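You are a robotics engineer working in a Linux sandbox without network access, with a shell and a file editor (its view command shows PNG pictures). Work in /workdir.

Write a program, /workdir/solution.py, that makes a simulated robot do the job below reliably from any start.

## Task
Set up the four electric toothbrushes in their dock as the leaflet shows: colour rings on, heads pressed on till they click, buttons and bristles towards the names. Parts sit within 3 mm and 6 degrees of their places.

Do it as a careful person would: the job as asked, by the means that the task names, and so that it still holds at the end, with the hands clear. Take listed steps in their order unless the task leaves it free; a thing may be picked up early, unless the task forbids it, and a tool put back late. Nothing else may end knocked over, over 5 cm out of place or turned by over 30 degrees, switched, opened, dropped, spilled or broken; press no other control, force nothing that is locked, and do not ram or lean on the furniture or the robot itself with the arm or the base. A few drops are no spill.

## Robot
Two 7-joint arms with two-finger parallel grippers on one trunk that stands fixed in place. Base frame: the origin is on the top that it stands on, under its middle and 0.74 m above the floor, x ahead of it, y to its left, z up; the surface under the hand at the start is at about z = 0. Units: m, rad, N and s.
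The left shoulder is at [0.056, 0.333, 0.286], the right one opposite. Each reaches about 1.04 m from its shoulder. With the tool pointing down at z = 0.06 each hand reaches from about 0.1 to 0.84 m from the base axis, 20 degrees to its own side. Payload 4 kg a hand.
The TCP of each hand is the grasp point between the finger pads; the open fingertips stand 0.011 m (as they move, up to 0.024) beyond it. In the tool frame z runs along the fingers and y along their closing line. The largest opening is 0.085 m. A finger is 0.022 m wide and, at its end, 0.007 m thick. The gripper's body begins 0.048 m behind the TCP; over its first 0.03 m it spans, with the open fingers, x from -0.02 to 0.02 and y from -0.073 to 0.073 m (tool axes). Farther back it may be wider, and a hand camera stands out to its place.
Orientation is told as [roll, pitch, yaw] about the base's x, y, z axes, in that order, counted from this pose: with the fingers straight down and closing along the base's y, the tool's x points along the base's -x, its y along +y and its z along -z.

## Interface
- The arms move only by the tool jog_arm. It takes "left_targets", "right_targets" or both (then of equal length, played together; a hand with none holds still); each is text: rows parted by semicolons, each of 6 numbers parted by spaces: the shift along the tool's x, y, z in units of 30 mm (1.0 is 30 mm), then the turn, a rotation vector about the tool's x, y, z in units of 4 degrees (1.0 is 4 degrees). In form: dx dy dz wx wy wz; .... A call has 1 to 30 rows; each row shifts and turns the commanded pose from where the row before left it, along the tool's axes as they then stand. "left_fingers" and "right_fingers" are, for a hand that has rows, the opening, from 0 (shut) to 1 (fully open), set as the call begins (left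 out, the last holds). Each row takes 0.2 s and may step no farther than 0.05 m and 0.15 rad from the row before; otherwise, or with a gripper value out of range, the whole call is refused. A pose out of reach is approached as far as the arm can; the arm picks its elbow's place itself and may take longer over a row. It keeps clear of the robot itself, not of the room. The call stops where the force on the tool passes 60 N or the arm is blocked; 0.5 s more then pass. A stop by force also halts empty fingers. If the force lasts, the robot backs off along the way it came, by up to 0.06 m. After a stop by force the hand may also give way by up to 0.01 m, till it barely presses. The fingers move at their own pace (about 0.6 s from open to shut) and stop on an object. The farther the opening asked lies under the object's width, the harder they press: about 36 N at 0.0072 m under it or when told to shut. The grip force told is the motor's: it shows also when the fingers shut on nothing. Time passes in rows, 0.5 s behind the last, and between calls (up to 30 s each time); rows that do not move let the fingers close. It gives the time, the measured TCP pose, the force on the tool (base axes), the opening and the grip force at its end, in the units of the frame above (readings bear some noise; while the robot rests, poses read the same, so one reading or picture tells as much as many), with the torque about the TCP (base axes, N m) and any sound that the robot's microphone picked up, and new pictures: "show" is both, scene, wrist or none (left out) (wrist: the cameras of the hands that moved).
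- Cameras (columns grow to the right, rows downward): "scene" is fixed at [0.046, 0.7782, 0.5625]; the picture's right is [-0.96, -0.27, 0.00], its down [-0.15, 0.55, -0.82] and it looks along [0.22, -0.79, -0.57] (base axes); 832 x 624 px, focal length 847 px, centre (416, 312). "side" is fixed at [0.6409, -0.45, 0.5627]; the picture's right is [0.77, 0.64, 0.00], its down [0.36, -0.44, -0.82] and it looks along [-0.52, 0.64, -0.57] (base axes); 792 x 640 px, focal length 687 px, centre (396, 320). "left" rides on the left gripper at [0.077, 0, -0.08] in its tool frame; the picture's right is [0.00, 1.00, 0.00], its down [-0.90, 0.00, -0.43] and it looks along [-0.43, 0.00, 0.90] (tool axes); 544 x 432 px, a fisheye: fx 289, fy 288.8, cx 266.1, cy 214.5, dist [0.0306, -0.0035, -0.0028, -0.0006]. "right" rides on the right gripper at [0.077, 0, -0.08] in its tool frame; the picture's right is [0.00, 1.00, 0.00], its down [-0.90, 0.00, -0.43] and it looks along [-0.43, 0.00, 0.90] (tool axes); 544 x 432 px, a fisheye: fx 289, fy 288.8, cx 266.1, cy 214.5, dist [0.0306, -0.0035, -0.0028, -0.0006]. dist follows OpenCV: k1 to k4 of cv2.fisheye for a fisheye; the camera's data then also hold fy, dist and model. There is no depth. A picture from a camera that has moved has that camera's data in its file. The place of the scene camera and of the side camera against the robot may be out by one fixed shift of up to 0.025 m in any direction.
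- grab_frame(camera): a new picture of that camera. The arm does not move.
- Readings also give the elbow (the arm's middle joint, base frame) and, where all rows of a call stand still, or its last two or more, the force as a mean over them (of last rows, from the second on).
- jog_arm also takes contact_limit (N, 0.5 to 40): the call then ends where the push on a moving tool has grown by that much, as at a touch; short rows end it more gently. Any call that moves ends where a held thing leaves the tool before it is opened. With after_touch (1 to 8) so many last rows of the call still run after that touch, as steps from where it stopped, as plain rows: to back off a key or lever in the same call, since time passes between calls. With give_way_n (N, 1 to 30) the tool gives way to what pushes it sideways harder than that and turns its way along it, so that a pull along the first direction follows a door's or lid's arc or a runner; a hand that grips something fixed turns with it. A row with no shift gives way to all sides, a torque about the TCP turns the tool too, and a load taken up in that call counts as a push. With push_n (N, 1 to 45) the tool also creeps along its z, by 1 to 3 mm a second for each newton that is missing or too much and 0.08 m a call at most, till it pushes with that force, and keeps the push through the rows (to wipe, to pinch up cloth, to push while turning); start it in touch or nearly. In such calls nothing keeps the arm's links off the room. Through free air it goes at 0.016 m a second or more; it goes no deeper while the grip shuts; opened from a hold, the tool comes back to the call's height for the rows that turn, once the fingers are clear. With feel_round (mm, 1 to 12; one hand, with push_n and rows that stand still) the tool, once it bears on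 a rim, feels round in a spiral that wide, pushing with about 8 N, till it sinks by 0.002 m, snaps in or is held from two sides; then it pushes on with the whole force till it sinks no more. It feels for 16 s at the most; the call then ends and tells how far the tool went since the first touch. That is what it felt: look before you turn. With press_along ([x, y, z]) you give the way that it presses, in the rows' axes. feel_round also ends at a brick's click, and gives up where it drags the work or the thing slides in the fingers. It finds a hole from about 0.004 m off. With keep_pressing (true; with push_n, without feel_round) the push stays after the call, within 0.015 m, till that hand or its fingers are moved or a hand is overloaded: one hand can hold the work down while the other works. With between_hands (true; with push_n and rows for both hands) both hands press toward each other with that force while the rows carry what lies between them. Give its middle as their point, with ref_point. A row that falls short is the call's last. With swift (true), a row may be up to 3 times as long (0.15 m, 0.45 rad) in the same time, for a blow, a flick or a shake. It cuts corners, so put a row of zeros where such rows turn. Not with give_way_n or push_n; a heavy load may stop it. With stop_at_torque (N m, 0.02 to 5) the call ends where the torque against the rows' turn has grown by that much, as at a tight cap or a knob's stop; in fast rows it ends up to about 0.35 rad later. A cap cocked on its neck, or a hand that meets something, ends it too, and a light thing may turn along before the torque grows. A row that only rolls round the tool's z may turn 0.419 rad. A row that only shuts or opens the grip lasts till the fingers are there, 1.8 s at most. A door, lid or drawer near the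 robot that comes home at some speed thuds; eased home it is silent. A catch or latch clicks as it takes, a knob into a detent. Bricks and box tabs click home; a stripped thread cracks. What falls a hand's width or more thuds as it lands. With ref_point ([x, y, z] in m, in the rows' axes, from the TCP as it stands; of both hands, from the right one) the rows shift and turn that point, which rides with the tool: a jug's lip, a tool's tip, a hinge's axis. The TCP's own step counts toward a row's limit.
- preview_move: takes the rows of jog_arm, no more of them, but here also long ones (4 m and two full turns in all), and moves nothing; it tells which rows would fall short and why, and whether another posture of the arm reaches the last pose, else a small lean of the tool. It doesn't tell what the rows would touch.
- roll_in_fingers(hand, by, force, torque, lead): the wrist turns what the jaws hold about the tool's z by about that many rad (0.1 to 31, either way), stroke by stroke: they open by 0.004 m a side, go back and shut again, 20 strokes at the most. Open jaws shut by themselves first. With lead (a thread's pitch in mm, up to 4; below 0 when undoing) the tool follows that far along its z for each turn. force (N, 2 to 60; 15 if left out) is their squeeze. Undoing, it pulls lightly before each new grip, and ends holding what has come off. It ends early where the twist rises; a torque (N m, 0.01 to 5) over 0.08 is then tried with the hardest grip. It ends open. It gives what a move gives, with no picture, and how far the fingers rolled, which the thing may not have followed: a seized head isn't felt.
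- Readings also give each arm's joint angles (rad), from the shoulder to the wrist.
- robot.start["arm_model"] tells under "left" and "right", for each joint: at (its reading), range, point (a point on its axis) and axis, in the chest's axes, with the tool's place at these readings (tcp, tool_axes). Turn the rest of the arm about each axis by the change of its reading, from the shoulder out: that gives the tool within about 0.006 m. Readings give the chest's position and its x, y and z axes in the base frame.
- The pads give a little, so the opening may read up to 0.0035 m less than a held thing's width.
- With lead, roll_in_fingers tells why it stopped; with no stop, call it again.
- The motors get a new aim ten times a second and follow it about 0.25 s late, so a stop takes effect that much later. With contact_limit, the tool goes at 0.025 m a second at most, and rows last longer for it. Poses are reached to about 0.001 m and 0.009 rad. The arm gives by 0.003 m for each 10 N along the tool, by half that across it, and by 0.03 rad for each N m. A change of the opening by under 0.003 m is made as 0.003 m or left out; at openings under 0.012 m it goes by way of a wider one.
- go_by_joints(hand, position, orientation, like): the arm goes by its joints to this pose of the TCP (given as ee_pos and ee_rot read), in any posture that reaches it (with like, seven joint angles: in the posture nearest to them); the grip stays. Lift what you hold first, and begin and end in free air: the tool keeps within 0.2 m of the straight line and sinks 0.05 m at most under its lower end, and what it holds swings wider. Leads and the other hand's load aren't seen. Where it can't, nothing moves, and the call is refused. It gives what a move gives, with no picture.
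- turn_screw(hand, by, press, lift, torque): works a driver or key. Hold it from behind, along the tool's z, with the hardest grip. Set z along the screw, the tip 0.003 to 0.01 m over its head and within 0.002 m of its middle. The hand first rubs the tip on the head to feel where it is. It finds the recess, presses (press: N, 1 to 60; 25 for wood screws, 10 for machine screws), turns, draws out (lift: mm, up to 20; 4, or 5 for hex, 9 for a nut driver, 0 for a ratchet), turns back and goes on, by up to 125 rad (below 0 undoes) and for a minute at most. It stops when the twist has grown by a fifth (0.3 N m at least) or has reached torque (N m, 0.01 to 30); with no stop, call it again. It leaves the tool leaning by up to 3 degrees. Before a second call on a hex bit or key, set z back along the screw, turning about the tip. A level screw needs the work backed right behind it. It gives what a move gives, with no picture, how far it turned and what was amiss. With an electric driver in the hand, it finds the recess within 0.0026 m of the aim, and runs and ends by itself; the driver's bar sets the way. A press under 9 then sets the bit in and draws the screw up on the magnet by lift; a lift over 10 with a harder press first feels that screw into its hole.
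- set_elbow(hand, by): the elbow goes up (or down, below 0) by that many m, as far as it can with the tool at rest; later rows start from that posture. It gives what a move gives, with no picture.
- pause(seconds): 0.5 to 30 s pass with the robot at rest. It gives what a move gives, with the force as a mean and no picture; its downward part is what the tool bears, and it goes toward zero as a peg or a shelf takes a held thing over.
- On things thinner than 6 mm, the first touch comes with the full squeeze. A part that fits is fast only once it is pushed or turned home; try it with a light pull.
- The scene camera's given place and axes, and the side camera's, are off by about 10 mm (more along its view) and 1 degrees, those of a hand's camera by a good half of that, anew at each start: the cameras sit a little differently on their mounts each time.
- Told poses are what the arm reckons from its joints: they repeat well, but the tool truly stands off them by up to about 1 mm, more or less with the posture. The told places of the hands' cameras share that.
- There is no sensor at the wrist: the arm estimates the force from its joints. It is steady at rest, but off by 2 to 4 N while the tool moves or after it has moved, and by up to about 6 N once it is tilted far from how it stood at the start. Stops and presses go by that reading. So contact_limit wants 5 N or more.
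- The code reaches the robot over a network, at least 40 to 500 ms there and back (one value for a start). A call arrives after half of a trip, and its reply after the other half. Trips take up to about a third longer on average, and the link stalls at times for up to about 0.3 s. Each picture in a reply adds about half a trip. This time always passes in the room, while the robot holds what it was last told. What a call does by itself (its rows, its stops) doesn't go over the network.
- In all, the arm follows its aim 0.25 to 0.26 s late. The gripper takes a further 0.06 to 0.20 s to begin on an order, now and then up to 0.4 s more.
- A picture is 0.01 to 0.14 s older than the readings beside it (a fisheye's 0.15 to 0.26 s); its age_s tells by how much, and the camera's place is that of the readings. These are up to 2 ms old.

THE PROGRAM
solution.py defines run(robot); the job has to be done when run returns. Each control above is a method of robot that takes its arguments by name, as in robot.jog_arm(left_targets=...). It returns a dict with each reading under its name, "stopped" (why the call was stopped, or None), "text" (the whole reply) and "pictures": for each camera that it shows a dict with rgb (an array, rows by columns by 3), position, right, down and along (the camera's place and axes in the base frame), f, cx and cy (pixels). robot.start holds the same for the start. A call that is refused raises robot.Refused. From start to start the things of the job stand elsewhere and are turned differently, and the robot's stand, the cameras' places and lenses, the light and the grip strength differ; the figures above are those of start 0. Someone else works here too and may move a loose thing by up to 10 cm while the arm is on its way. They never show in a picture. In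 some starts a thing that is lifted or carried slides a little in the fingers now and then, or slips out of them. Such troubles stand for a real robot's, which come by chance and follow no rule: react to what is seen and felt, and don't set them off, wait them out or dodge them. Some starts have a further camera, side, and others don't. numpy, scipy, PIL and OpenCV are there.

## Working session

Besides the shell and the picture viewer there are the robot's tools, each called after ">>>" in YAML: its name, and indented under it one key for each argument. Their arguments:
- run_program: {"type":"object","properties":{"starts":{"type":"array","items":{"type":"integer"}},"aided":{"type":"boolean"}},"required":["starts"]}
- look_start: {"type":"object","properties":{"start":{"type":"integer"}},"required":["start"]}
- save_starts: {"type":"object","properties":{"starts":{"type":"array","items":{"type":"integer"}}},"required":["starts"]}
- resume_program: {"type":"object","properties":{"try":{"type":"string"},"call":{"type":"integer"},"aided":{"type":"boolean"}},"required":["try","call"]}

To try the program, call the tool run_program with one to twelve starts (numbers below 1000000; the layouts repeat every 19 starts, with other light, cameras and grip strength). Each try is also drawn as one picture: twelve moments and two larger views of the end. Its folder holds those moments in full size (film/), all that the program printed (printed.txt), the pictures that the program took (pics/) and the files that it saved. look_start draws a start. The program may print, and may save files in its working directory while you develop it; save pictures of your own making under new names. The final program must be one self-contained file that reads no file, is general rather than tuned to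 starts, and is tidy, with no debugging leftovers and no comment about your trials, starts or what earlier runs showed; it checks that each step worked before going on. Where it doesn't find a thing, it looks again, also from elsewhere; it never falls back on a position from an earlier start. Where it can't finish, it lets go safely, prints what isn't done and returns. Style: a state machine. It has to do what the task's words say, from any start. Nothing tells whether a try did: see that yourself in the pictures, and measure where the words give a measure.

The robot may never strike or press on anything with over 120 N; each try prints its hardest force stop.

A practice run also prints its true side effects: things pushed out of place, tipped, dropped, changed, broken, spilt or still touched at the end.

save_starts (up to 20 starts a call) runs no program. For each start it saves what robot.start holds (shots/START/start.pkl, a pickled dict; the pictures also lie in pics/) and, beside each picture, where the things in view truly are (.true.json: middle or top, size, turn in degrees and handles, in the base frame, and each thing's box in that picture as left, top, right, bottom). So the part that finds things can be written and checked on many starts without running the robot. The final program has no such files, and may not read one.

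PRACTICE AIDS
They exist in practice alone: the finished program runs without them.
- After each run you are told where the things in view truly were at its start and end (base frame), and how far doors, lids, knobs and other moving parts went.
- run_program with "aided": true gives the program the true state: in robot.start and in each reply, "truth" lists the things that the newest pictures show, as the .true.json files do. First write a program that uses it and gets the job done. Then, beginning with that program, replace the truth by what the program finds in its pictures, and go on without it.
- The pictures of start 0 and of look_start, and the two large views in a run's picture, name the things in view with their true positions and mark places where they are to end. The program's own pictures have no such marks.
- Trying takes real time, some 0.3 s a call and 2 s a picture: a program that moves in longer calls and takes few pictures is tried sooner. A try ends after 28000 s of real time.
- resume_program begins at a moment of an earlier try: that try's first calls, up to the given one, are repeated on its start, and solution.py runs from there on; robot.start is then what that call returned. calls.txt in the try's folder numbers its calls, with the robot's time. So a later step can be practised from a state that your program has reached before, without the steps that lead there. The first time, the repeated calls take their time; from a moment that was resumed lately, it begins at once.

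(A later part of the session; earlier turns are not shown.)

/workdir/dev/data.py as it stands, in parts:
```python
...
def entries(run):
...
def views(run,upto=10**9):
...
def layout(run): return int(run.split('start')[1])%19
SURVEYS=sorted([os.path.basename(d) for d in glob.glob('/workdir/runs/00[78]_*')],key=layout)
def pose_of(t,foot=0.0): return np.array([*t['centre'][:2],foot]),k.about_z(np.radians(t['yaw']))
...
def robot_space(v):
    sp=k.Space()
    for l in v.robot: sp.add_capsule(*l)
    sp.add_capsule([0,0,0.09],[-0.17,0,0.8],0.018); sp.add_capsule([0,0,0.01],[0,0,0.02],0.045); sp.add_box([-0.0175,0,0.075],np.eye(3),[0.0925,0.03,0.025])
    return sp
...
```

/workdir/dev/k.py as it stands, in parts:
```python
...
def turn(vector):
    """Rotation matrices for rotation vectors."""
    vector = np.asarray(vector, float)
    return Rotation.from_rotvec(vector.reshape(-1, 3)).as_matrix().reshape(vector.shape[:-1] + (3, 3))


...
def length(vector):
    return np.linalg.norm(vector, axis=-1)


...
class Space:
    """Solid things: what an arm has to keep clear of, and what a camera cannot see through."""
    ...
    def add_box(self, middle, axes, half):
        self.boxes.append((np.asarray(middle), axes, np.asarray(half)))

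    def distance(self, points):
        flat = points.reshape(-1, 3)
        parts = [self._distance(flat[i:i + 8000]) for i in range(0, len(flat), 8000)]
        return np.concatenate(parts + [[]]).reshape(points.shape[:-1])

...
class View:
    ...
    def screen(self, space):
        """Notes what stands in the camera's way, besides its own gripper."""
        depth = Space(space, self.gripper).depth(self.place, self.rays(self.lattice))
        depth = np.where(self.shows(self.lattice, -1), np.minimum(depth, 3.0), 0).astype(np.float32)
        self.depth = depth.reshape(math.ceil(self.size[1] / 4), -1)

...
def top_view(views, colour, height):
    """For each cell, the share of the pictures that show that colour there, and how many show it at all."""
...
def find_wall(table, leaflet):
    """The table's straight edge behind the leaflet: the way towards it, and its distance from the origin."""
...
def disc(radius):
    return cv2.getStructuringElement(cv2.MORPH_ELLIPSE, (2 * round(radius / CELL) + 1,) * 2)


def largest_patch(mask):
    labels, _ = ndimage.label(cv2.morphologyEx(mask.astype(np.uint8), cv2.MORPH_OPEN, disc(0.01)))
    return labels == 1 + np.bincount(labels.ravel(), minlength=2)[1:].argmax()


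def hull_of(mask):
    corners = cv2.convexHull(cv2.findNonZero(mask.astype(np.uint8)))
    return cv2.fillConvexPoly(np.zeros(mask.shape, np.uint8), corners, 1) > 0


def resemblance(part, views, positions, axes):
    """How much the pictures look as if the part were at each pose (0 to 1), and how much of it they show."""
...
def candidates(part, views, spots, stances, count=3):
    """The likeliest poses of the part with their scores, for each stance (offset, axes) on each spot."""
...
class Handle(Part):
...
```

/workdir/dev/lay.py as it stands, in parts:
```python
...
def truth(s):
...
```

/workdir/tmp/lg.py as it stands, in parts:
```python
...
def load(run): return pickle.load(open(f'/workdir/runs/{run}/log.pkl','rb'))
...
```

```bash
cd /workdir && cat src/f_find.py src/g_parts.py; cat dev/harness.py dev/lay.py dev/data.py; cat solution.py
```

```text
# ---------------------------------------------------------------- finding things

CELL = 0.005
CELLS = grid(np.arange(-60, 200) * CELL, np.arange(-200, 200) * CELL, [0.0]).reshape(260, 400, 3)
FLAT = (0.01, 0.01, 0.0003, 0.002, 0.002, 0.1)


def cell_of(points):
    """The row and column of the cell under each point."""
    index = np.rint((points[..., :2] - CELLS[0, 0, :2]) / CELL).astype(int)
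    return tuple(np.moveaxis(np.clip(index, 0, np.array(CELLS.shape[:2]) - 1), -1, 0))


def top_view(views, colour, height):
    """For each cell, the share of the pictures that show that colour there, and how many show it at all."""
    points = CELLS + height * UP
    total, count = np.zeros((2,) + CELLS.shape[:2], np.float32)
    for view in views:
        seen = view.sees(points)
        total[seen] += view.likeness(points[seen], colour)
        count += seen
    return (total + 0.02) / (count + 0.1), count


def match(zones, span):
    """The pose on the table at which each zone (image, x from, x to, y from, y to) lies best on its image."""
    half = int(max(max(map(abs, bounds)) for _, *bounds in zones) * 1.2 / CELL) + 2
    offsets = grid(*[np.arange(-half, half + 1) * CELL] * 2, [0.0]).reshape(2 * half + 1, -1, 3)
    best = (0.0, None)
    for yaw in np.arange(0, span, math.radians(5)):
        x, y, _ = np.moveaxis(offsets @ about_z(yaw), -1, 0)
        score = 1.0
        for image, left, right, near, far in zones:
            kernel = ((x >= left) & (x <= right) & (y >= near) & (y <= far)).astype(np.float32)
            score = score * cv2.filter2D(image, -1, kernel / kernel.sum(), borderType=cv2.BORDER_CONSTANT)
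        if score.max() > best[0]:
            best = float(score.max()), (CELLS.reshape(-1, 3)[score.argmax()], about_z(yaw))
    return best


def find_slab(views, colour, half, height):
    """A flat block of that colour with table round it; its pose is known but for a half turn."""
    inside, table = top_view(views, colour, height)[0], top_view(views, "table", height)[0]
    around = 0.25 + 0.75 * table
    x, y = half
    score, pose = match([(inside, 0.012 - x, 0, 0.007 - y, y - 0.007), (inside, 0, x - 0.012, 0.007 - y, y - 0.007),
                         (around, -x, x, y + 0.006, y + 0.02), (around, -x, x, -y - 0.02, -y - 0.006),
                         (around, x + 0.005, x + 0.02, -y, y), (around, -x - 0.02, -x - 0.005, -y, y)], math.pi)
    return pose if score > 0.04 else None


def find_dock(views, cover, calibrating=False):
    pose = find_slab(views, "white", DOCK_HALF, DOCK_TOP)
    if pose is None:
        return None
    if calibrating:
        pose = calibrate(views, dock_body_outline, pose, cover, 14)
    else:
        pose = Fit(dock_body_outline, pose, views, FLAT, 10, cover).pose
    fit = max((Fit(dock_outline, (pose[0], pose[1] @ about_z(half_turn)), views, FLAT, 3, cover)
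               for half_turn in (0, math.pi)), key=lambda fit: fit.support)
    if fit.support < 0.4 or fit.count < 60:
        return None
    return calibrate(views, dock_outline, fit.pose, cover, 3) if calibrating else fit.pose


def find_holder(views, cover):
    pose = find_slab(views, "wood", HOLDER_HALF, HOLDER_TOP)
    fit = pose and Fit(holder_outline, pose, views, FLAT, 6, cover)
    return fit.pose if fit and fit.support > 0.35 else None


def find_leaflet(views, cover):
    paper, table = top_view(views, "white", 0.0)[0], 0.1 + 0.9 * top_view(views, "table", 0.0)[0]
    x = LEAFLET_HALF
    score, pose = match([(paper, 0.01 - x, -x / 2, 0.006, 0.06), (paper, x / 2, x - 0.01, 0.006, 0.06),
                         (table, -x, 0, -0.02, -0.005), (table, 0, x, -0.02, -0.005),
                         (table, x + 0.01, x + 0.04, -0.02, 0.02), (table, -x - 0.04, -x - 0.01, -0.02, 0.02)],
                        2 * math.pi)
    fit = pose and Fit(leaflet_outline, pose, views, FLAT, 12, cover)
    return fit.pose if fit and score > 0.04 and fit.support > 0.3 else None


def find_wall(table, leaflet):
    """The table's straight edge behind the leaflet: the way towards it, and its distance from the origin."""
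    ways = apply(about_z(np.radians(np.arange(-30.0, 31))), leaflet[1][:, 1])
    reach = CELLS[table][::3] @ ways.T
    far = np.percentile(reach, 99.8, axis=0)
    best = (reach > far - 0.04).sum(0).argmax()
    return ways[best], far[best]


def disc(radius):
    return cv2.getStructuringElement(cv2.MORPH_ELLIPSE, (2 * round(radius / CELL) + 1,) * 2)


def largest_patch(mask):
    labels, _ = ndimage.label(cv2.morphologyEx(mask.astype(np.uint8), cv2.MORPH_OPEN, disc(0.01)))
    return labels == 1 + np.bincount(labels.ravel(), minlength=2)[1:].argmax()


def hull_of(mask):
    corners = cv2.convexHull(cv2.findNonZero(mask.astype(np.uint8)))
    return cv2.fillConvexPoly(np.zeros(mask.shape, np.uint8), corners, 1) > 0


def resemblance(part, views, positions, axes):
    """How much the pictures look as if the part were at each pose (0 to 1), and how much of it they show."""
    colours, table = part.probes
    points = positions[:, None] + table[:, :3] @ inverse(axes)
    inside, outside = np.maximum(table[:, 4], 0), np.maximum(-table[:, 4], 0)
    total, shown = np.zeros((2, len(positions)))
    for view in views:
        probes = points + table[:, 3:4] * unit(np.cross(points - view.place, axes[..., None, :, 2]))
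        seen, like = view.sees(probes), np.zeros(probes.shape[:2])
        for colour in set(colours):
            like[:, colours == colour] = view.likeness(probes[:, colours == colour], colour)
        like *= seen
        total += like @ inside / inside.sum() * (1 - like @ outside / np.maximum(seen @ outside, 1))
        shown += seen @ inside / inside.sum()
    return total / np.maximum(shown, 0.7), shown


def candidates(part, views, spots, stances, count=3):
    """The likeliest poses of the part with their scores, for each stance (offset, axes) on each spot."""
    scores = np.array([resemblance(part, views, spots + offset, axes)[0] for offset, axes in stances])
    nearby = grid(*[np.arange(-2, 3) * CELL / 4] * 2, [0.0])
    found = []
    while len(found) < count and scores.max(initial=0) > 0.12:
        stance, spot = np.unravel_index(scores.argmax(), scores.shape)
        offset, axes = stances[stance]
        positions = spots[spot] + offset + nearby
        finer = resemblance(part, views, positions, axes)[0]
        found.append((finer.max(), (positions[finer > 0.95 * finer.max()].mean(0), axes)))
        scores[:, length(spots - spots[spot]) < 0.025] = 0
    return found


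def find_front(pose, views, cover):
    """Which way a handle's grey panel faces: its axes or None, and how well each way round it has been seen."""
    spokes = circle(72)
    points = pose[0] + (0.0135 * spokes[:, None] + np.outer([0.056, 0.066, 0.076, 0.106, 0.111], UP)) @ pose[1].T
    contrast, weight = np.zeros((2, len(spokes)))
    for view in views:
        sight = view.place - points[:, 2]
        head_on = (unit(sight) * (spokes @ pose[1].T)).sum(1)
        slant = length(np.cross(unit(sight), pose[1][:, 2]))
        seen = view.sees(points).all(1) & (head_on > 0.3 * slant) & (slant > 0.2)
        seen &= ~cover.hides(view.place, points.reshape(-1, 3)).reshape(72, -1).any(1)
        sharpness = seen * (head_on / length(sight)) ** 2
        tints = view.tints(points)
        contrast += sharpness * np.minimum(length(tints[:, :3].mean(1) - tints[:, 3:].mean(1)), 0.7)
        weight += sharpness
    return contrast / (weight + 1e-6), weight


# ---------------------------------------------------------------- the parts

def probe_table(*groups):
    """Probes as colours and rows of point, offset across the line of sight, and weight (below 0: not that colour)."""
    rows = [(colour, [*point, aside, weight]) for colour, points, offsets, weight in groups
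            for point in points for aside in offsets]
    return np.array([colour for colour, _ in rows]), np.array([row for _, row in rows])


def on_axis(*heights):
    return np.outer(heights, UP)


class Part:
    def __init__(self, slot):
        self.slot = slot
        self.pose = None


class Handle(Part):
    outline = staticmethod(handle_outline)

    def __init__(self, slot):
        super().__init__(slot)
        colour = BRUSHES[slot][0]
        self.name = colour + " handle"
        self.probes = probe_table((colour, on_axis(0.010, 0.022, 0.105, 0.118, 0.130), [0], 1),
                                  (colour, on_axis(0.045, 0.080), [-0.009, 0.009], 0.5),
                                  (colour, on_axis(0.020, 0.060, 0.110), [-0.021, 0.021], -1))


class Ring(Part):
    outline = staticmethod(ring_outline)

    def __init__(self, slot):
        super().__init__(slot)
        colour = BRUSHES[slot][1]
        self.name = colour + " ring"
        self.probes = probe_table((colour, 0.0072 * circle(8) + 0.006 * UP, [0], 1),
                                  (colour, 0.018 * circle(8) + 0.004 * UP, [0], -1))


class Head(Part):
    outline = staticmethod(head_outline)
    name = "brush head"
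    probes = probe_table(("white", on_axis(0.010, 0.022, 0.036, 0.050), [0], 1),
                         ("bristle", on_axis(DISC_AT) + 0.008 * FRONT, [-0.002, 0.002], 2),
                         ("white", on_axis(0.012, 0.040), [-0.013, 0.013], -1))
import pickle, time, copy
class Tap:
    """Logs calls and replies (dev only)."""
    def __init__(s,robot):
        s._r=robot; s.start=robot.start; s.Refused=robot.Refused; s.truth=robot.start.get('truth'); s._f=open('tap.pkl','wb'); s.n=0; s.spent={}
        s._put('start',{},robot.start)
    def _put(s,name,kw,o):
        if isinstance(o,dict):
            o=dict(o); o['pictures']={c:{k:v for k,v in p.items() if k!='rgb'} for c,p in o.get('pictures',{}).items()}
        pickle.dump((s.n,name,kw,o),s._f); s._f.flush()
    def __getattr__(s,name):
        def f(**kw):
            s.n+=1; t=time.time()
            try: o=getattr(s._r,name)(**kw)
            except s._r.Refused as e: s._put(name,kw,str(e)); raise
            k=name+('+pic' if o.get('pictures') else ''); a=s.spent.setdefault(k,[0,0]); a[0]+=1; a[1]=round(a[1]+time.time()-t,1)
            if o.get('pictures') and 'truth' in o: s.truth=o['truth']
            s._put(name,kw,o); return o
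        return f
import json,glob,pickle,numpy as np
def truth(s):
    T={}; heads=[]
    for f in sorted(glob.glob(f'/workdir/shots/{s}/pics/*.true.json')):
        th=json.load(open(f))['things']
        for t in th:
            if t['name']=='fresh brush head':
                if not any(np.linalg.norm(np.array(h['centre'])-t['centre'])<0.005 for h in heads): heads.append(t)
            else: T[t['name']]=t
    T['heads']=heads
    return T
def start(s): return pickle.load(open(f'/workdir/shots/{s}/start.pkl','rb'))
import pickle,glob,os,sys,cv2,numpy as np
import k
from lay import truth as shot_truth
class FakeRobot:
    class Refused(Exception): pass
def entries(run):
    out=[]
    with open(f'/workdir/runs/{run}/tap.pkl','rb') as f:
        while True:
            try: out.append(pickle.load(f))
            except Exception: break
    files=sorted(glob.glob(f'/workdir/runs/{run}/pics/*.png')); by={}
    for f in files: by.setdefault(os.path.basename(f)[4:-4],[]).append(f)
    for n,name,kw,o in out:
        if isinstance(o,dict):
            for c,p in o.get('pictures',{}).items():
                p['file']=by[c].pop(0) if by.get(c) else None
    return out
def withrgb(o):
    o=dict(o); o['pictures']={c:dict(p,rgb=cv2.imread(p['file'])[:,:,::-1].copy()) for c,p in o.get('pictures',{}).items() if c in('left','right')}; return o
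def views(run,upto=10**9):
    E=entries(run); r=FakeRobot(); r.start=withrgb(E[0][3]); H={s:k.Hand(r,s) for s in('left','right')}; V=[]
    for n,name,kw,o in E[1:]:
        if n>upto: break
        if not isinstance(o,dict) or 'left_ee_pos' not in o: continue
        o=withrgb(o)
        for h in H.values(): h.note(o)
        for s,h in H.items():
            if s in o['pictures']:
                v=h.view; v.n=n; v.reply=o; v.robot=[l for g in H.values() for l in g.chain.links(g.joints)[:4 if g is h else 6]]; V.append(v)
    return H,V
def layout(run): return int(run.split('start')[1])%19
SURVEYS=sorted([os.path.basename(d) for d in glob.glob('/workdir/runs/00[78]_*')],key=layout)
def pose_of(t,foot=0.0): return np.array([*t['centre'][:2],foot]),k.about_z(np.radians(t['yaw']))
def overlay(view,edges_list=(),box=None,z=3,pts=()):
    if box is None:
        px=np.concatenate([e.pixels for e in edges_list]+[np.zeros((0,2))]+list(pts)); 
        if not len(px): px=view.centre[None]
        lo=np.maximum(px.min(0)-12,0).astype(int); hi=np.minimum(px.max(0)+12,view.size).astype(int); box=(*lo,*hi)
    x0,y0,x1,y1=box; im=cv2.resize(view.rgb[y0:y1,x0:x1,::-1],None,fx=z,fy=z,interpolation=cv2.INTER_CUBIC)
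    def dot(p,c): cv2.circle(im,tuple((((p-[x0,y0])+0.5)*z*16-8).astype(int).tolist()),16,c,-1,cv2.LINE_AA,4)
    for e in edges_list:
        for p,o,f in zip(e.pixels,e.offset,e.found): dot(p,(0,255,0) if f and abs(o)<0.8 else (0,0,255))
    for P in pts:
        for p in P: dot(p,(255,255,0))
    return im
def robot_space(v):
    sp=k.Space()
    for l in v.robot: sp.add_capsule(*l)
    sp.add_capsule([0,0,0.09],[-0.17,0,0.8],0.018); sp.add_capsule([0,0,0.01],[0,0,0.02],0.045); sp.add_box([-0.0175,0,0.075],np.eye(3),[0.0925,0.03,0.025])
    return sp
def err(p,p0,sym=360):
    if p is None: return 'NONE'
    a=(np.degrees(k.yaw_of(p[1])-k.yaw_of(p0[1]))+sym/2)%sym-sym/2
    return f'({(p[0][0]-p0[0][0])*1000:.1f},{(p[0][1]-p0[0][1])*1000:.1f},{a:.1f})'
import sys,re,time
sys.path.insert(0,'/workdir/dev')
from k import *
from harness import Tap
def run(robot):
    np.set_printoptions(precision=1,suppress=True,linewidth=200)
    import pickle
    st=pickle.load(open('/workdir/shots/9/start.pkl','rb'))
    if 'arm_model' not in robot.start: robot.start['arm_model']=st['arm_model']
    robot=Tap(robot)
    R=Hand(robot,'right'); p0,ax=R.pose; z=p0[2]
    top,low={0.17:(0.167,0.1555),0.22:(0.220,0.183),0.28:(0.280,0.268)}[round(z,2)]
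    offs=(0.0008,0.0014,0.002,0.003) if z<0.2 or z>0.25 else (0.001,0.002,0.003)
    for d in offs:
        o=f'{d*1000:.1f}:'
        for nm,u in (('+x',ax[:,0]),('-x',-ax[:,0]),('+y',ax[:,1]),('-y',-ax[:,1])):
            p=p0*[1,1,0]+u*d
            R.glide(p+UP*top,ax)
            t=R.glide(p+UP*low,ax,touch=6)
            o+=f" {nm} {int(t)} z{R.pose[0][2]*1000:.1f} F{R.force@ax}"
            R.glide(R.aim[0]*[1,1,0]+UP*top,ax)
        print(o)
    R.glide(p0,ax,look=True)
```

```bash
cd /workdir && cat tmp/t10.py; cat tmp/old.py; ls runs; ls runs/007_start20 | head; python3 - <<'E'
import sys; sys.path.insert(0,'dev')
import lay,json
T=lay.truth(0)
for k,v in T.items():
    print(k, json.dumps(v)[:420])
E
```

```text
from old import *
import time,k
M=pickle.load(open('/workdir/tmp/mounts.pkl','rb')); ims=[]; prof=[]
for run in SURVEYS:
    H,V=views(run); T=shot_truth(layout(run)); t=time.time()
    for s,h in H.items(): h.mount=M[run][s]
    L=pose_of(T['leaflet']); L=(L[0]+L[1]@FRONT*0.0965,L[1]); D=pose_of(T['toothbrush dock']); hp=pose_of(T['heads'][0]); hp=(np.mean([pose_of(x)[0] for x in T['heads']],0)-hp[1]@FRONT*0.002,hp[1])
    fixed=Space(); sl=np.array([0,LEAFLET_DEPTH,LEAFLET_TOP]); ax=L[1]@turn([math.atan2(sl[2],sl[1]),0,0]); fixed.add_box(L[0]+L[1]@sl/2-ax[:,2]*0.004,ax,[0.21,length(sl)/2,0.004]); fixed.add_box(L[0]+L[1]@[0,0.1,0],L[1],[0.21,0.1,0.004])
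    for v in V: v.screen(Space(robot_space(v),fixed))
    share,count=top_view(V,'table',0.0)
    table=largest_patch((share*count>0.8)&(share>0.3)); way,far=find_wall(table,L); hull=hull_of(table)
    low=Space(fixed,robot_space(V[0])); low.add_box(D[0],D[1],[*DOCK_HALF,0.02]); low.add_box(hp[0],hp[1],[*HOLDER_HALF,0.012])
    dist=low.distance(CELLS)
    odd=cv2.dilate(((share<0.55)&(count>0)&(dist>0.006)).astype(np.uint8),disc(0.005))>0
    spots=CELLS[odd&hull&(dist>0.008)&(CELLS@way<far-0.03)]
    local=(CELLS-L[0])@L[1]
    tall=~table&(hull|(CELLS@way>far-0.3))&(dist>0.03)&~((np.abs(local[...,0])<0.33)&(local[...,1]<0.3))
    tall=cv2.morphologyEx(tall.astype(np.uint8),cv2.MORPH_OPEN,disc(0.035))>0
    im=np.dstack([table*120+hull*60,odd*0,tall*255]).astype(np.uint8); im[cell_of(spots)]=(0,255,0); im[np.abs(CELLS@way-far)<0.004]=255; ims.append(im[::-1,::-1].copy())
    o=f'{layout(run)} n{len(spots)} wall {np.degrees(math.atan2(way[1],way[0])):.0f} {far:.3f}'
    for cls,fmt,idx in((Handle,'%s toothbrush handle',0),(Ring,'%s brush ring',1)):
        for i in range(4):
            p=cls(i); c=candidates(p,V,spots,[(np.zeros(3),np.eye(3))],2); tp=pose_of(T[fmt%BRUSHES[i][idx]])
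            if not c: o+=' NONE'; continue
            f=Fit(p.outline,c[0][1],V,FLAT,3)
            o+=f" {BRUSHES[i][idx][:2]} {c[0][0]:.2f}/{c[1][0] if len(c)>1 else 0:.2f} e{length(f.pose[0]-tp[0])*1000:.0f} s{f.support:.1f}"
            if cls is Handle:
                ct,w=find_front((f.pose[0],tp[1]),V,Space()); prof.append((i,ct,w))
    h=Head(0); o+=' hd '+' '.join(str(resemblance(h,V,hp[0]+PEGS@hp[1].T,hp[1]@about_z(a))[0].round(1)) for a in(0,np.pi))
    print(o,f'{time.time()-t:.1f}s')
pl=np.zeros((260,400,3),np.uint8)
for n,(i,ct,w) in enumerate(sorted(prof,key=lambda p:p[0])):
    pl[n*4+i*4:n*4+i*4+4,:360]=np.repeat(np.roll(np.where(w[:,None]>0.3,ct[:,None]/0.7*255,[90,0,0]),-18,0),5,0)
mont(ims+[pl],4,'/workdir/tmp/a.png')
import sys; sys.path[:0]=['/workdir/dev','/workdir/tmp']
from data import *; from k import *; from mont import mont; import lg
class FH:
    def __init__(s,side): s.side=side; s.mount=np.zeros(6); s.opening=0.085
def old(run):
    L=lg.load(run); H={s:FH(s) for s in('left','right')}; V=[]
    for l in L:
        if l['cam'] not in H: V.append(None); continue
        h=H[l['cam']]; h.opening=l['read'].get(l['cam']+'_width',0.085); v=View(l,h); v.tag=l['tag']; v.truth=l['truth']; V.append(v)
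    return H,V
def tr(v,name,near=None):
    c=[t for t in v.truth if name in t['name']]
    return min(c,key=lambda t:np.linalg.norm(np.array(t['centre'][:2])-near[:2])) if near is not None else c[0]
002_start0
003_start0
004_start9
005_start9
006_start9
007_start0
007_start13
007_start2
008_start20
008_start22
008_start23
008_start24
008_start25
008_start26
008_start27
008_start28
008_start29
008_start30
008_start31
008_start33
009_start9
010_start9
011_start9
toothbrush dock {"name": "toothbrush dock", "centre": [0.289, 0.225, 0.017], "size": [0.255, 0.09, 0.034], "yaw": -171.0, "tilt": 0, "foot_top_z": [0.0, 0.034], "box": [436, 298, 628, 386]}
black toothbrush handle {"name": "black toothbrush handle", "centre": [0.152, 0.419, 0.085], "size": [0.027, 0.027, 0.17], "yaw": -41.0, "tilt": 0, "foot_top_z": [0.0, 0.17], "box": [508, 223, 525, 260]}
red brush ring {"name": "red brush ring", "centre": [0.183, -0.172, 0.004], "size": [0.018, 0.017, 0.008], "yaw": 162.0, "tilt": 0, "foot_top_z": [0.0, 0.008], "box": [240, 470, 257, 487]}
white toothbrush handle {"name": "white toothbrush handle", "centre": [0.328, 0.351, 0.085], "size": [0.027, 0.027, 0.17], "yaw": -123.0, "tilt": 0, "foot_top_z": [0.0, 0.17], "box": [588, 205, 622, 319]}
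purple brush ring {"name": "purple brush ring", "centre": [0.242, 0.081, 0.004], "size": [0.018, 0.017, 0.008], "yaw": 161.0, "tilt": 0, "foot_top_z": [0.0, 0.008], "box": [429, 375, 443, 388]}
pink toothbrush handle {"name": "pink toothbrush handle", "centre": [0.151, 0.335, 0.085], "size": [0.027, 0.027, 0.17], "yaw": -19.0, "tilt": 0, "foot_top_z": [0.0, 0.17], "box": [480, 225, 499, 282]}
yellow brush ring {"name": "yellow brush ring", "centre": [0.298, -0.219, 0.004], "size": [0.018, 0.017, 0.008], "yaw": 1.0, "tilt": 0, "foot_top_z": [0.0, 0.008], "box": [280, 557, 299, 578]}
green toothbrush handle {"name": "green toothbrush handle", "centre": [0.38, 0.344, 0.085], "size": [0.027, 0.027, 0.17], "yaw": -80.0, "tilt": 0, "foot_top_z": [0.0, 0.17], "box": [619, 218, 658, 335]}
blue brush ring {"name": "blue brush ring", "centre": [0.303, 0.082, 0.004], "size": [0.018, 0.017, 0.008], "yaw": 50.0, "tilt": 0, "foot_top_z": [0.0, 0.008], "box": [469, 395, 484, 409]}
brush head holder {"name": "brush head holder", "centre": [0.208, -0.047, 0.014], "size": [0.17, 0.05, 0.028], "yaw": -81.0, "tilt": 0, "foot_top_z": [0.0, 0.028], "box": [290, 378, 395, 477]}
leaflet {"name": "leaflet", "centre": [0.594, 0.145, 0.133], "size": [0.42, 0.193, 0.265], "yaw": -91.0, "tilt": 0, "foot_top_z": [0.0, 0.265], "box": [559, 309, 792, 640]}
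heads [{"name": "fresh brush head", "centre": [0.197, 0.012, 0.05], "size": [0.014, 0.018, 0.077], "yaw": -81.0, "tilt": 0, "foot_top_z": [0.012, 0.089], "box": [-42, -41, 45, 47]}, {"name": "fresh brush head", "centre": [0.203, -0.028, 0.05], "size": [0.014, 0.018, 0.077], "yaw": -81.0, "tilt": 0, "foot_top_z": [0.012, 0.089], "box": [-44, -10, 17, 52]}, {"name": "fresh brush head", "centre": [0.209, -0.067, 0.05], "size"ls: cannot access 'runs/007_start20': No such file or directory
```

View /workdir/tmp/a.png

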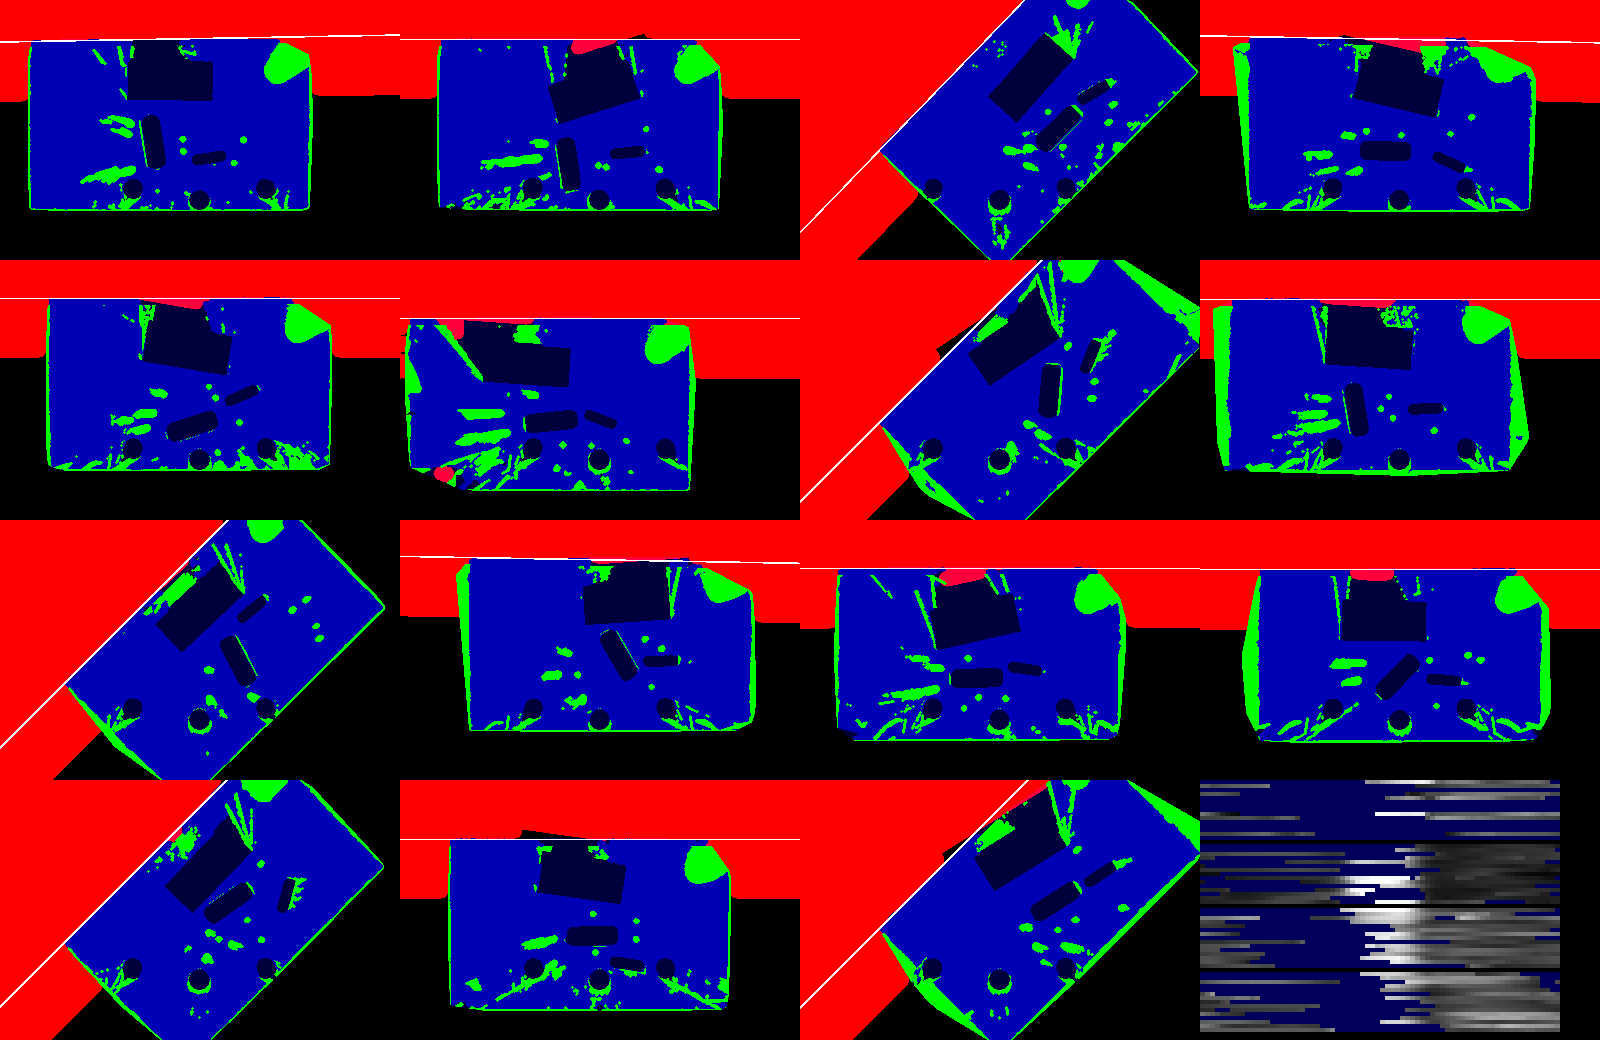

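View /workdir/start0/pics/000_scene.png

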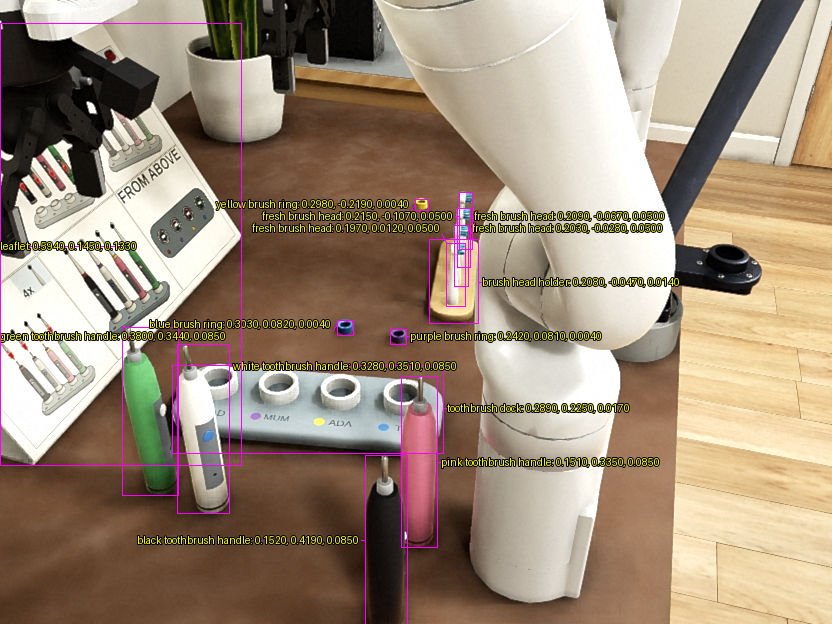

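```bash
cd /workdir && cat > tmp/sv.py <<'E'
from old import *
import time,k
M=pickle.load(open('/workdir/tmp/mounts.pkl','rb'))
def setup(run):
    H,V=views(run); T=shot_truth(layout(run))
    for s,h in H.items(): h.mount=M[run][s]
    L=pose_of(T['leaflet']); L=(L[0]+L[1]@FRONT*0.0965,L[1]); D=pose_of(T['toothbrush dock']); hp=pose_of(T['heads'][0]); hp=(np.mean([pose_of(x)[0] for x in T['heads']],0)-hp[1]@FRONT*0.002,hp[1])
    fixed=Space(); sl=np.array([0,LEAFLET_DEPTH,LEAFLET_TOP]); ax=L[1]@turn([math.atan2(sl[2],sl[1]),0,0]); fixed.add_box(L[0]+L[1]@sl/2-ax[:,2]*0.004,ax,[0.21,length(sl)/2,0.004]); fixed.add_box(L[0]+L[1]@[0,0.1,0],L[1],[0.21,0.1,0.004])
    for v in V: v.screen(Space(robot_space(v),fixed))
    share,count=top_view(V,'table',0.0)
    table=largest_patch((share*count>0.8)&(share>0.3)); way,far=find_wall(table,L); hull=hull_of(table)
    low=Space(fixed,robot_space(V[0])); low.add_box(D[0],D[1],[*DOCK_HALF,0.02]); low.add_box(hp[0],hp[1],[*HOLDER_HALF,0.012])
    dist=low.distance(CELLS)
    odd=cv2.dilate(((share<0.55)&(count>0)&(dist>0.006)).astype(np.uint8),disc(0.005))>0
    spots=CELLS[odd&hull&(dist>0.008)&(CELLS@way<far-0.03)]
    return H,V,T,spots,hp,D
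E
cat > tmp/t11.py <<'E'
from sv import *
ims=[]
for run in SURVEYS:
    H,V,T,spots,hp,D=setup(run)
    p=Handle(0); c=candidates(p,V,spots,[(np.zeros(3),np.eye(3))],4); tp=pose_of(T['black toothbrush handle'])
    o=f'{layout(run)} true {tp[0][:2].round(2)} '
    for s,pose in c:
        f=Fit(p.outline,pose,V,FLAT,3); r,sh=resemblance(p,V,f.pose[0][None],f.pose[1])
        o+=f"| {pose[0][:2].round(2)} {s:.2f} sh{sh[0]:.1f} s{f.support:.2f} n{f.count} {'OK' if length(f.pose[0]-tp[0])<0.01 else ''}"
    print(o)
E
cd tmp && python3 t11.py
```

```text
0 true [0.15 0.42] | [0.16 0.42] 0.59 sh7.6 s0.61 n555 OK| [0.14 0.45] 0.34 sh7.0 s0.27 n196 | [ 0.62 -0.43] 0.38 sh6.9 s0.31 n260 | [ 0.66 -0.35] 0.34 sh7.2 s0.34 n296 
1 true [0.12 0.25] | [0.13 0.25] 0.72 sh9.9 s0.50 n614 OK| [0.12 0.27] 0.45 sh9.7 s0.30 n368 | [ 0.62 -0.49] 0.39 sh7.0 s0.28 n244 | [ 0.61 -0.47] 0.36 sh7.0 s0.24 n214 
2 true [ 0.33 -0.13] | [-0.06 -0.01] 0.67 sh0.9 s0.35 n208 | [ 0.33 -0.13] 0.52 sh9.4 s0.56 n665 OK| [-0.09 -0.01] 0.50 sh1.3 s0.39 n217 | [-0.07  0.01] 0.40 sh0.7 s0.43 n251 
3 true [0.16 0.31] | [0.16 0.32] 0.61 sh10.7 s0.59 n782 OK| [-0.06 -0.01] 0.51 sh1.4 s0.38 n329 | [0.15 0.34] 0.44 sh10.6 s0.29 n359 | [ 0.7  -0.46] 0.36 sh5.6 s0.38 n304 
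4 true [0.2  0.34] | [0.2  0.34] 0.73 sh8.9 s0.52 n577 OK| [-0.04  0.66] 0.61 sh0.9 s0.27 n65 | [0.2  0.36] 0.53 sh8.8 s0.35 n381 | [ 0.62 -0.52] 0.34 sh7.1 s0.32 n257 
5 true [0.05 0.5 ] | [-0.07  0.01] 0.75 sh1.7 s0.39 n292 | [0.05 0.51] 0.71 sh3.6 s0.63 n332 OK| [0.03 0.53] 0.47 sh2.8 s0.30 n141 | [-0.06  0.88] 0.41 sh0.1 s0.29 n32 
6 true [ 0.07 -0.2 ] | [-0.08  0.  ] 0.62 sh1.9 s0.34 n266 | [ 0.07 -0.21] 0.56 sh9.1 s0.58 n652 OK| [0.62 0.08] 0.43 sh1.1 s0.19 n211 | [-0.06 -0.02] 0.38 sh1.8 s0.38 n295 
7 true [0.16 0.37] | [-0.08  0.  ] 0.81 sh1.4 s0.35 n278 | [0.15 0.37] 0.38 sh9.2 s0.63 n710 OK| [ 0.61 -0.42] 0.38 sh7.1 s0.27 n249 | [-0.05  0.02] 0.41 sh1.6 s0.39 n319 
8 true [ 0.04 -0.11] | [ 0.04 -0.11] 0.72 sh7.5 s0.68 n639 OK| [-0.07  0.01] 0.65 sh1.6 s0.39 n306 | [-0.05  0.02] 0.45 sh1.6 s0.42 n346 | [-0.05 -0.02] 0.47 sh1.9 s0.41 n328 
9 true [0.11 0.14] | [0.11 0.14] 0.54 sh9.0 s0.52 n600 OK| [0.05 0.  ] 0.43 sh3.9 s0.34 n359 | [ 0.61 -0.63] 0.37 sh5.9 s0.28 n211 | [ 0.71 -0.59] 0.30 sh5.6 s0.35 n243 
10 true [0.3  0.36] | [-0.07  0.  ] 0.93 sh1.3 s0.45 n362 | [0.29 0.36] 0.72 sh7.6 s0.58 n530 OK| [0.31 0.38] 0.46 sh7.4 s0.35 n309 | [ 0.57 -0.49] 0.42 sh7.0 s0.28 n240 
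11 true [0.08 0.21] | [-0.08  0.  ] 0.72 sh1.9 s0.40 n340 | [0.07 0.21] 0.68 sh10.0 s0.68 n808 OK| [0.06 0.23] 0.37 sh9.5 s0.20 n234 | [ 0.56 -0.58] 0.33 sh6.6 s0.29 n245 
12 true [0.16 0.05] | [-0.08  0.  ] 0.69 sh1.7 s0.36 n285 | [0.16 0.06] 0.60 sh9.5 s0.50 n611 OK| [ 0.96 -0.27] 0.34 sh3.5 s0.35 n173 | [-0.06 -0.01] 0.37 sh1.6 s0.45 n342 
13 true [0.06 0.18] | [0.06 0.18] 0.68 sh8.1 s0.67 n659 OK| [-0.08  0.01] 0.60 sh0.7 s0.32 n188 | [-0.09 -0.  ] 0.57 sh1.1 s0.38 n212 | [ 0.51 -0.53] 0.42 sh7.1 s0.25 n202 
14 true [ 0.1  -0.21] | [-0.08  0.  ] 0.75 sh1.9 s0.41 n317 | [0.69 0.07] 0.42 sh2.2 s0.16 n158 | [-0.05 -0.02] 0.44 sh1.4 s0.41 n338 | [ 0.99 -0.35] 0.35 sh1.2 s0.25 n49 
```

```bash
cd /workdir && ls runs/008_start20 runs/005_start9; tail -30 runs/005_start9/printed.txt | cut -c1-260; tail -16 runs/005_start9/calls.txt | cut -c1-200; python3 - <<'E'
import sys; sys.path[:0]=['/workdir/dev']
from data import *
E=entries('011_start9')
o=E[-1][3]; print(list(o.keys())); print(o['text'][:900])
for n,name,kw,o in entries('008_start20')[1:12]: print(n,name,{k:(str(v)[:70]) for k,v in kw.items()})
E
```

```text
runs/005_start9:
calls.txt
film
film.png
log.pkl
pics
printed.txt
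solution.py

runs/008_start20:
calls.txt
film
film.png
pics
printed.txt
solution.py
tap.pkl
move right [ 0.291 -0.281  0.13 ] err [-0.2 -0.2  0.3] ang 0.23 q [0.194, 0.152, -0.005, 2.405, -0.003, 0.588, -0.18] F [1.4, 1.6, 0.5] w 0.026 t 113.9
head hover [0.2906, -0.2811, 0.1299] [2.08, 1.08, 0.25] 0.026
move right [ 0.291 -0.281  0.097] err [ 0.1 -0.1  0.4] ang 0.16 q [0.195, 0.255, -0.005, 2.459, -0.002, 0.429, -0.182] F [0.4, -0.3, -0.1] w 0.026 t 116.8
head around [0.2911, -0.2811, 0.097] [1.07, 0.08, -0.56] 0.026
grip right 0 0.0132 46.9 [1.1, 0.1, -0.5]
head grip [0.2911, -0.2811, 0.097] [1.09, 0.1, -0.46] 0.0132
move right [ 0.291 -0.281  0.13 ] err [-0.5 -0.  -0.2] ang 0.16 q [0.194, 0.15, -0.007, 2.409, -0.002, 0.583, -0.183] F [1.5, 0.0, -0.8] w 0.0132 t 123.8
   ["right joints allow a turn about the tool's z of: [4.712, -5.061]"] [0.2905, -0.281, 0.1298] [1.5, 0.0, -0.8] 0.0132
move right [ 0.291 -0.281  0.33 ] err [-0.5  0.3  0.6] ang 0.11 q [0.188, -0.175, -0.01, 1.937, -0.005, 1.379, -0.182] F [1.9, 0.2, -1.2] w 0.0132 t 125.5
head held [0.2906, -0.2807, 0.3303] [1.77, 0.06, -1.03] 0.0132
[{'name': 'fresh brush head', 'centre': [0.288, -0.241, 0.05], 'size': [0.014, 0.018, 0.077], 'yaw': -89.0, 'tilt': 0, 'foot_top_z': [0.012, 0.089]}, {'name': 'fresh brush head', 'centre': [0.288, -0.28, 0.284], 'size': [0.014, 0.018, 0.077], 'yaw': -90.0, 'ti
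goj right dq [ 0.57  0.21 -0.01 -0.19  0.01 -0.02  1.49] qerr [-0.219  0.008 -0.231 -0.007  0.011 -0.    -0.019] err [-0.2  0.2  0.1] dt 5.6 None
move right [ 0.288 -0.102  0.28 ] err [-0.4  0.3 -0.8] ang 0.12 q [0.545, 0.082, -0.258, 1.873, 0.023, 1.189, 1.285] F [1.5, 1.2, -0.3] w 0.0132 t 133.6
head over [0.2879, -0.1021, 0.2796] [1.4, 1.11, -0.26] 0.0132
STOP stopped in row 11 (right hand): the force on the tool changed by as much as was asked; the commanded pose now lies on the row's line, as far along as the tool got
move right [ 0.288 -0.102  0.245] err [ 0.2  0.5 20.4] ang 0.01 q [0.545, 0.098, -0.26, 1.902, 0.028, 1.145, 1.279] F [1.8, -0.2, -0.9] w 0.0132 t 137.9
   ["right joints allow a turn about the tool's z of: [4.363, -1.745]", "stopped in row 11 (right hand): the force on the tool changed by as much as was asked; the commanded pose now lies on the row's line, as far along as the tool got"] [0.2882, -0.1015, 0.26
head on [0.2875, -0.102, 0.2654] [2.13, 0.32, -0.1] 0.0132
[ 0.288 -0.102  0.   ] [{'name': 'fresh brush head', 'centre': [0.288, -0.241, 0.05], 'size': [0.014, 0.018, 0.077], 'yaw': -89.0, 'tilt': 0, 'foot_top_z': [0.012, 0.089]}, {'name': 'fresh brush head', 'centre': [0.289, -0.104, 0.219], 'size': [0.014, 0.018, 0
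move right [ 0.288 -0.102  0.265] err [-0.3  0.   0. ] ang 0.17 q [0.545, 0.094, -0.262, 1.906, 0.028, 1.14, 1.279] F [1.9, 0.2, 6.9] w 0.0132 t 140.3
   ["right joints allow a turn about the tool's z of: [4.363, -1.745]"] [0.2879, -0.1015, 0.2654] [1.9, 0.2, 6.9] 0.0132
   ["right joints allow a turn about the tool's z of: [4.363, -1.745]"] [0.2891, -0.1008, 0.2583] [-0.1, -1.1, 14.1] 0.0132
   ["right joints allow a turn about the tool's z of: [4.363, -3.142]", 'heard: snap'] [0.29, -0.0996, 0.2527] [0.5, 0.2, 25.1] 0.0132
   ["right joints allow a turn about the tool's z of: [4.363, -1.92]"] [0.2908, -0.099, 0.2419] [-0.5, 0.3, 29.7] 0.0132
pressed [0.2907, -0.099, 0.2419] [-0.54, 0.25, 29.57] 0.0132
[ 0.288 -0.102  0.   ] [{'name': 'fresh brush head', 'centre': [0.288, -0.241, 0.05], 'size': [0.014, 0.018, 0.077], 'yaw': -89.0, 'tilt': 0, 'foot_top_z': [0.012, 0.089]}, {'name': 'fresh brush head', 'centre': [0.291, -0.102, 0.206], 'size': [0.014, 0.018, 0
grip right 0.03 0.0296 0.1 [1.9, 0.0, 0.4]
move right [ 0.288 -0.102  0.33 ] err [ -1.2  -1.7 -13.7] ang 1.00 q [0.527, 0.061, -0.265, 1.77, 0.012, 1.33, 1.297] F [0.9, -0.2, -2.3] w 0.0296 t 152.6
end [0.2868, -0.1036, 0.3155] [0.59, -0.27, -2.19] 0.0296
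[ 0.288 -0.102  0.   ] [{'name': 'fresh brush head', 'centre': [0.288, -0.241, 0.05], 'size': [0.014, 0.018, 0.077], 'yaw': -89.0, 'tilt': 0, 'foot_top_z': [0.012, 0.089]}, {'name': 'fresh brush head', 'centre': [0.29, -0.103, 0.206], 'size': [0.014, 0.018, 0.
69 133.6 s jog_arm
70 134.8 s pause
71 135.0 s grab_frame
72 137.9 s jog_arm
73 139.1 s pause
74 139.3 s grab_frame
75 140.3 s jog_arm
76 142.6 s jog_arm
77 144.9 s jog_arm
78 147.2 s jog_arm
79 148.3 s pause
80 148.5 s grab_frame
81 150.9 s jog_arm
82 152.6 s jog_arm
83 153.7 s pause
84 153.9 s grab_frame
['stopped', 'text', 't', 'left_ee_pos', 'left_ee_rot', 'left_force', 'left_mean force', 'left_torque', 'left_width', 'left_grasp_force', 'left_joint angles', 'left_elbow', 'right_ee_pos', 'right_ee_rot', 'right_force', 'right_mean force', 'right_torque', 'right_width', 'right_grasp_force', 'right_joint angles', 'right_elbow', "right joints allow a turn about the tool's z of", 'chest position', 'chest axes', 'pictures']
t: 184.7
left_ee_pos: [0.4002, 0.4502, 0.4005]
left_ee_rot: [0.0, 0.0, 0.0]
left_force: [-0.7, -0.2, -0.1]
left_mean force: [-0.69, -0.13, -0.22]
left_torque: [-0.08, -0.22, 0.07]
left_width: 0.0852
left_grasp_force: 0.0
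left_joint angles: [-1.309, 0.389, -1.44, 1.414, 0.389, 1.667, 3.061]
left_elbow: [0.089, 0.4812, 0.678]
right_ee_pos: [0.2876, -0.1029, 0.2799]
right_ee_rot: [0.004, 0.0, -1.045]
right_force: [1.1, 1.1, -1.0]
right_mean force: [1.3, 1.07, -1.21]
right_torque: [-0.26, 0.08, -0.01]
right_width: 0.0132
right_grasp_force: 46.5
right_joint angles: [0.518, 0.079, -0.284, 1.874, 0.024, 1.189, 1.286]
right_elbow: [0.09, -0.32, 0.7049]
right joints allow a turn about the tool's z of: [4.363, -1.745]
chest position: [0.0001, -0.0, 0.2858]
chest axes: [[1.0, 0.0, 0.0], [0.0, 1.0, 0.0], [0.0, 0.0, 1.0]]
1 jog_arm {'left_targets': '-0.00025 0.00024 -0.29117 0.00000 0.00000 0.00000'}
2 go_by_joints {'hand': 'right', 'position': '[0.29054742178280085, -0.2571314618801038, 0.46239350598305057]', 'orientation': '[0.18239994887686234, -0.08295910539219054, -0.8492173306769124]', 'like': '[0.3, -0.3, -0.0, 1.62, -0.0, 1.6215926535897929, 2.0]'}
3 go_by_joints {'hand': 'left', 'position': '[0.2904085775425364, 0.25742481207825973, 0.4624020048402913]', 'orientation': '[-0.1823701356023274, -0.0827097646907371, 0.8493053813491699]', 'like': '[0.3, -0.3, 0.0, 1.62, 0.0, 1.6215926535897929, 2.0]'}
4 jog_arm {'right_targets': '-0.04577 0.00432 0.02256 0.04345 0.02907 -0.03538; 0.00000 0.00000 0.0', 'show': 'wrist'}
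5 jog_arm {'right_targets': '0.00009 -0.00006 -0.00000 0.00000 -0.00009 1.90986; 0.00008 -0.00007 -', 'show': 'wrist'}
6 go_by_joints {'hand': 'right', 'position': '[0.29053063852834743, -0.25708053576274, 0.46239329819216174]', 'orientation': '[-0.18241801329951912, -0.08269891117909745, 1.4491274031026977]', 'like': '[0.3, -0.3, -0.0, 1.62, -0.0, 1.6215926535897929, -2.0]'}
7 jog_arm {'right_targets': '0.00000 0.00000 0.00000 0.00000 0.00000 0.00000; 0.00000 0.00000 0.000', 'show': 'wrist'}
8 go_by_joints {'hand': 'right', 'position': '[0.22707379239371028, -0.06703693341632627, 0.4300727622729479]', 'orientation': '[-0.18241821296371896, -0.08269846734197706, 2.149132321584383]', 'like': '[1.0, -0.15, -0.0, 1.62, -0.0, 1.471592653589793, -2.0]'}
9 jog_arm {'right_targets': '0.00000 0.00000 0.00000 0.00000 0.00000 0.00000; 0.00000 0.00000 0.000', 'show': 'wrist'}
10 jog_arm {'right_targets': '0.00347 -0.00063 0.00061 0.00294 -0.00173 -1.91061; 0.00353 -0.00017 0', 'show': 'wrist'}
11 jog_arm {'right_targets': '0.00009 0.00006 0.00000 -0.00000 0.00009 -1.90986; 0.00009 0.00007 0.0', 'show': 'wrist'}
```

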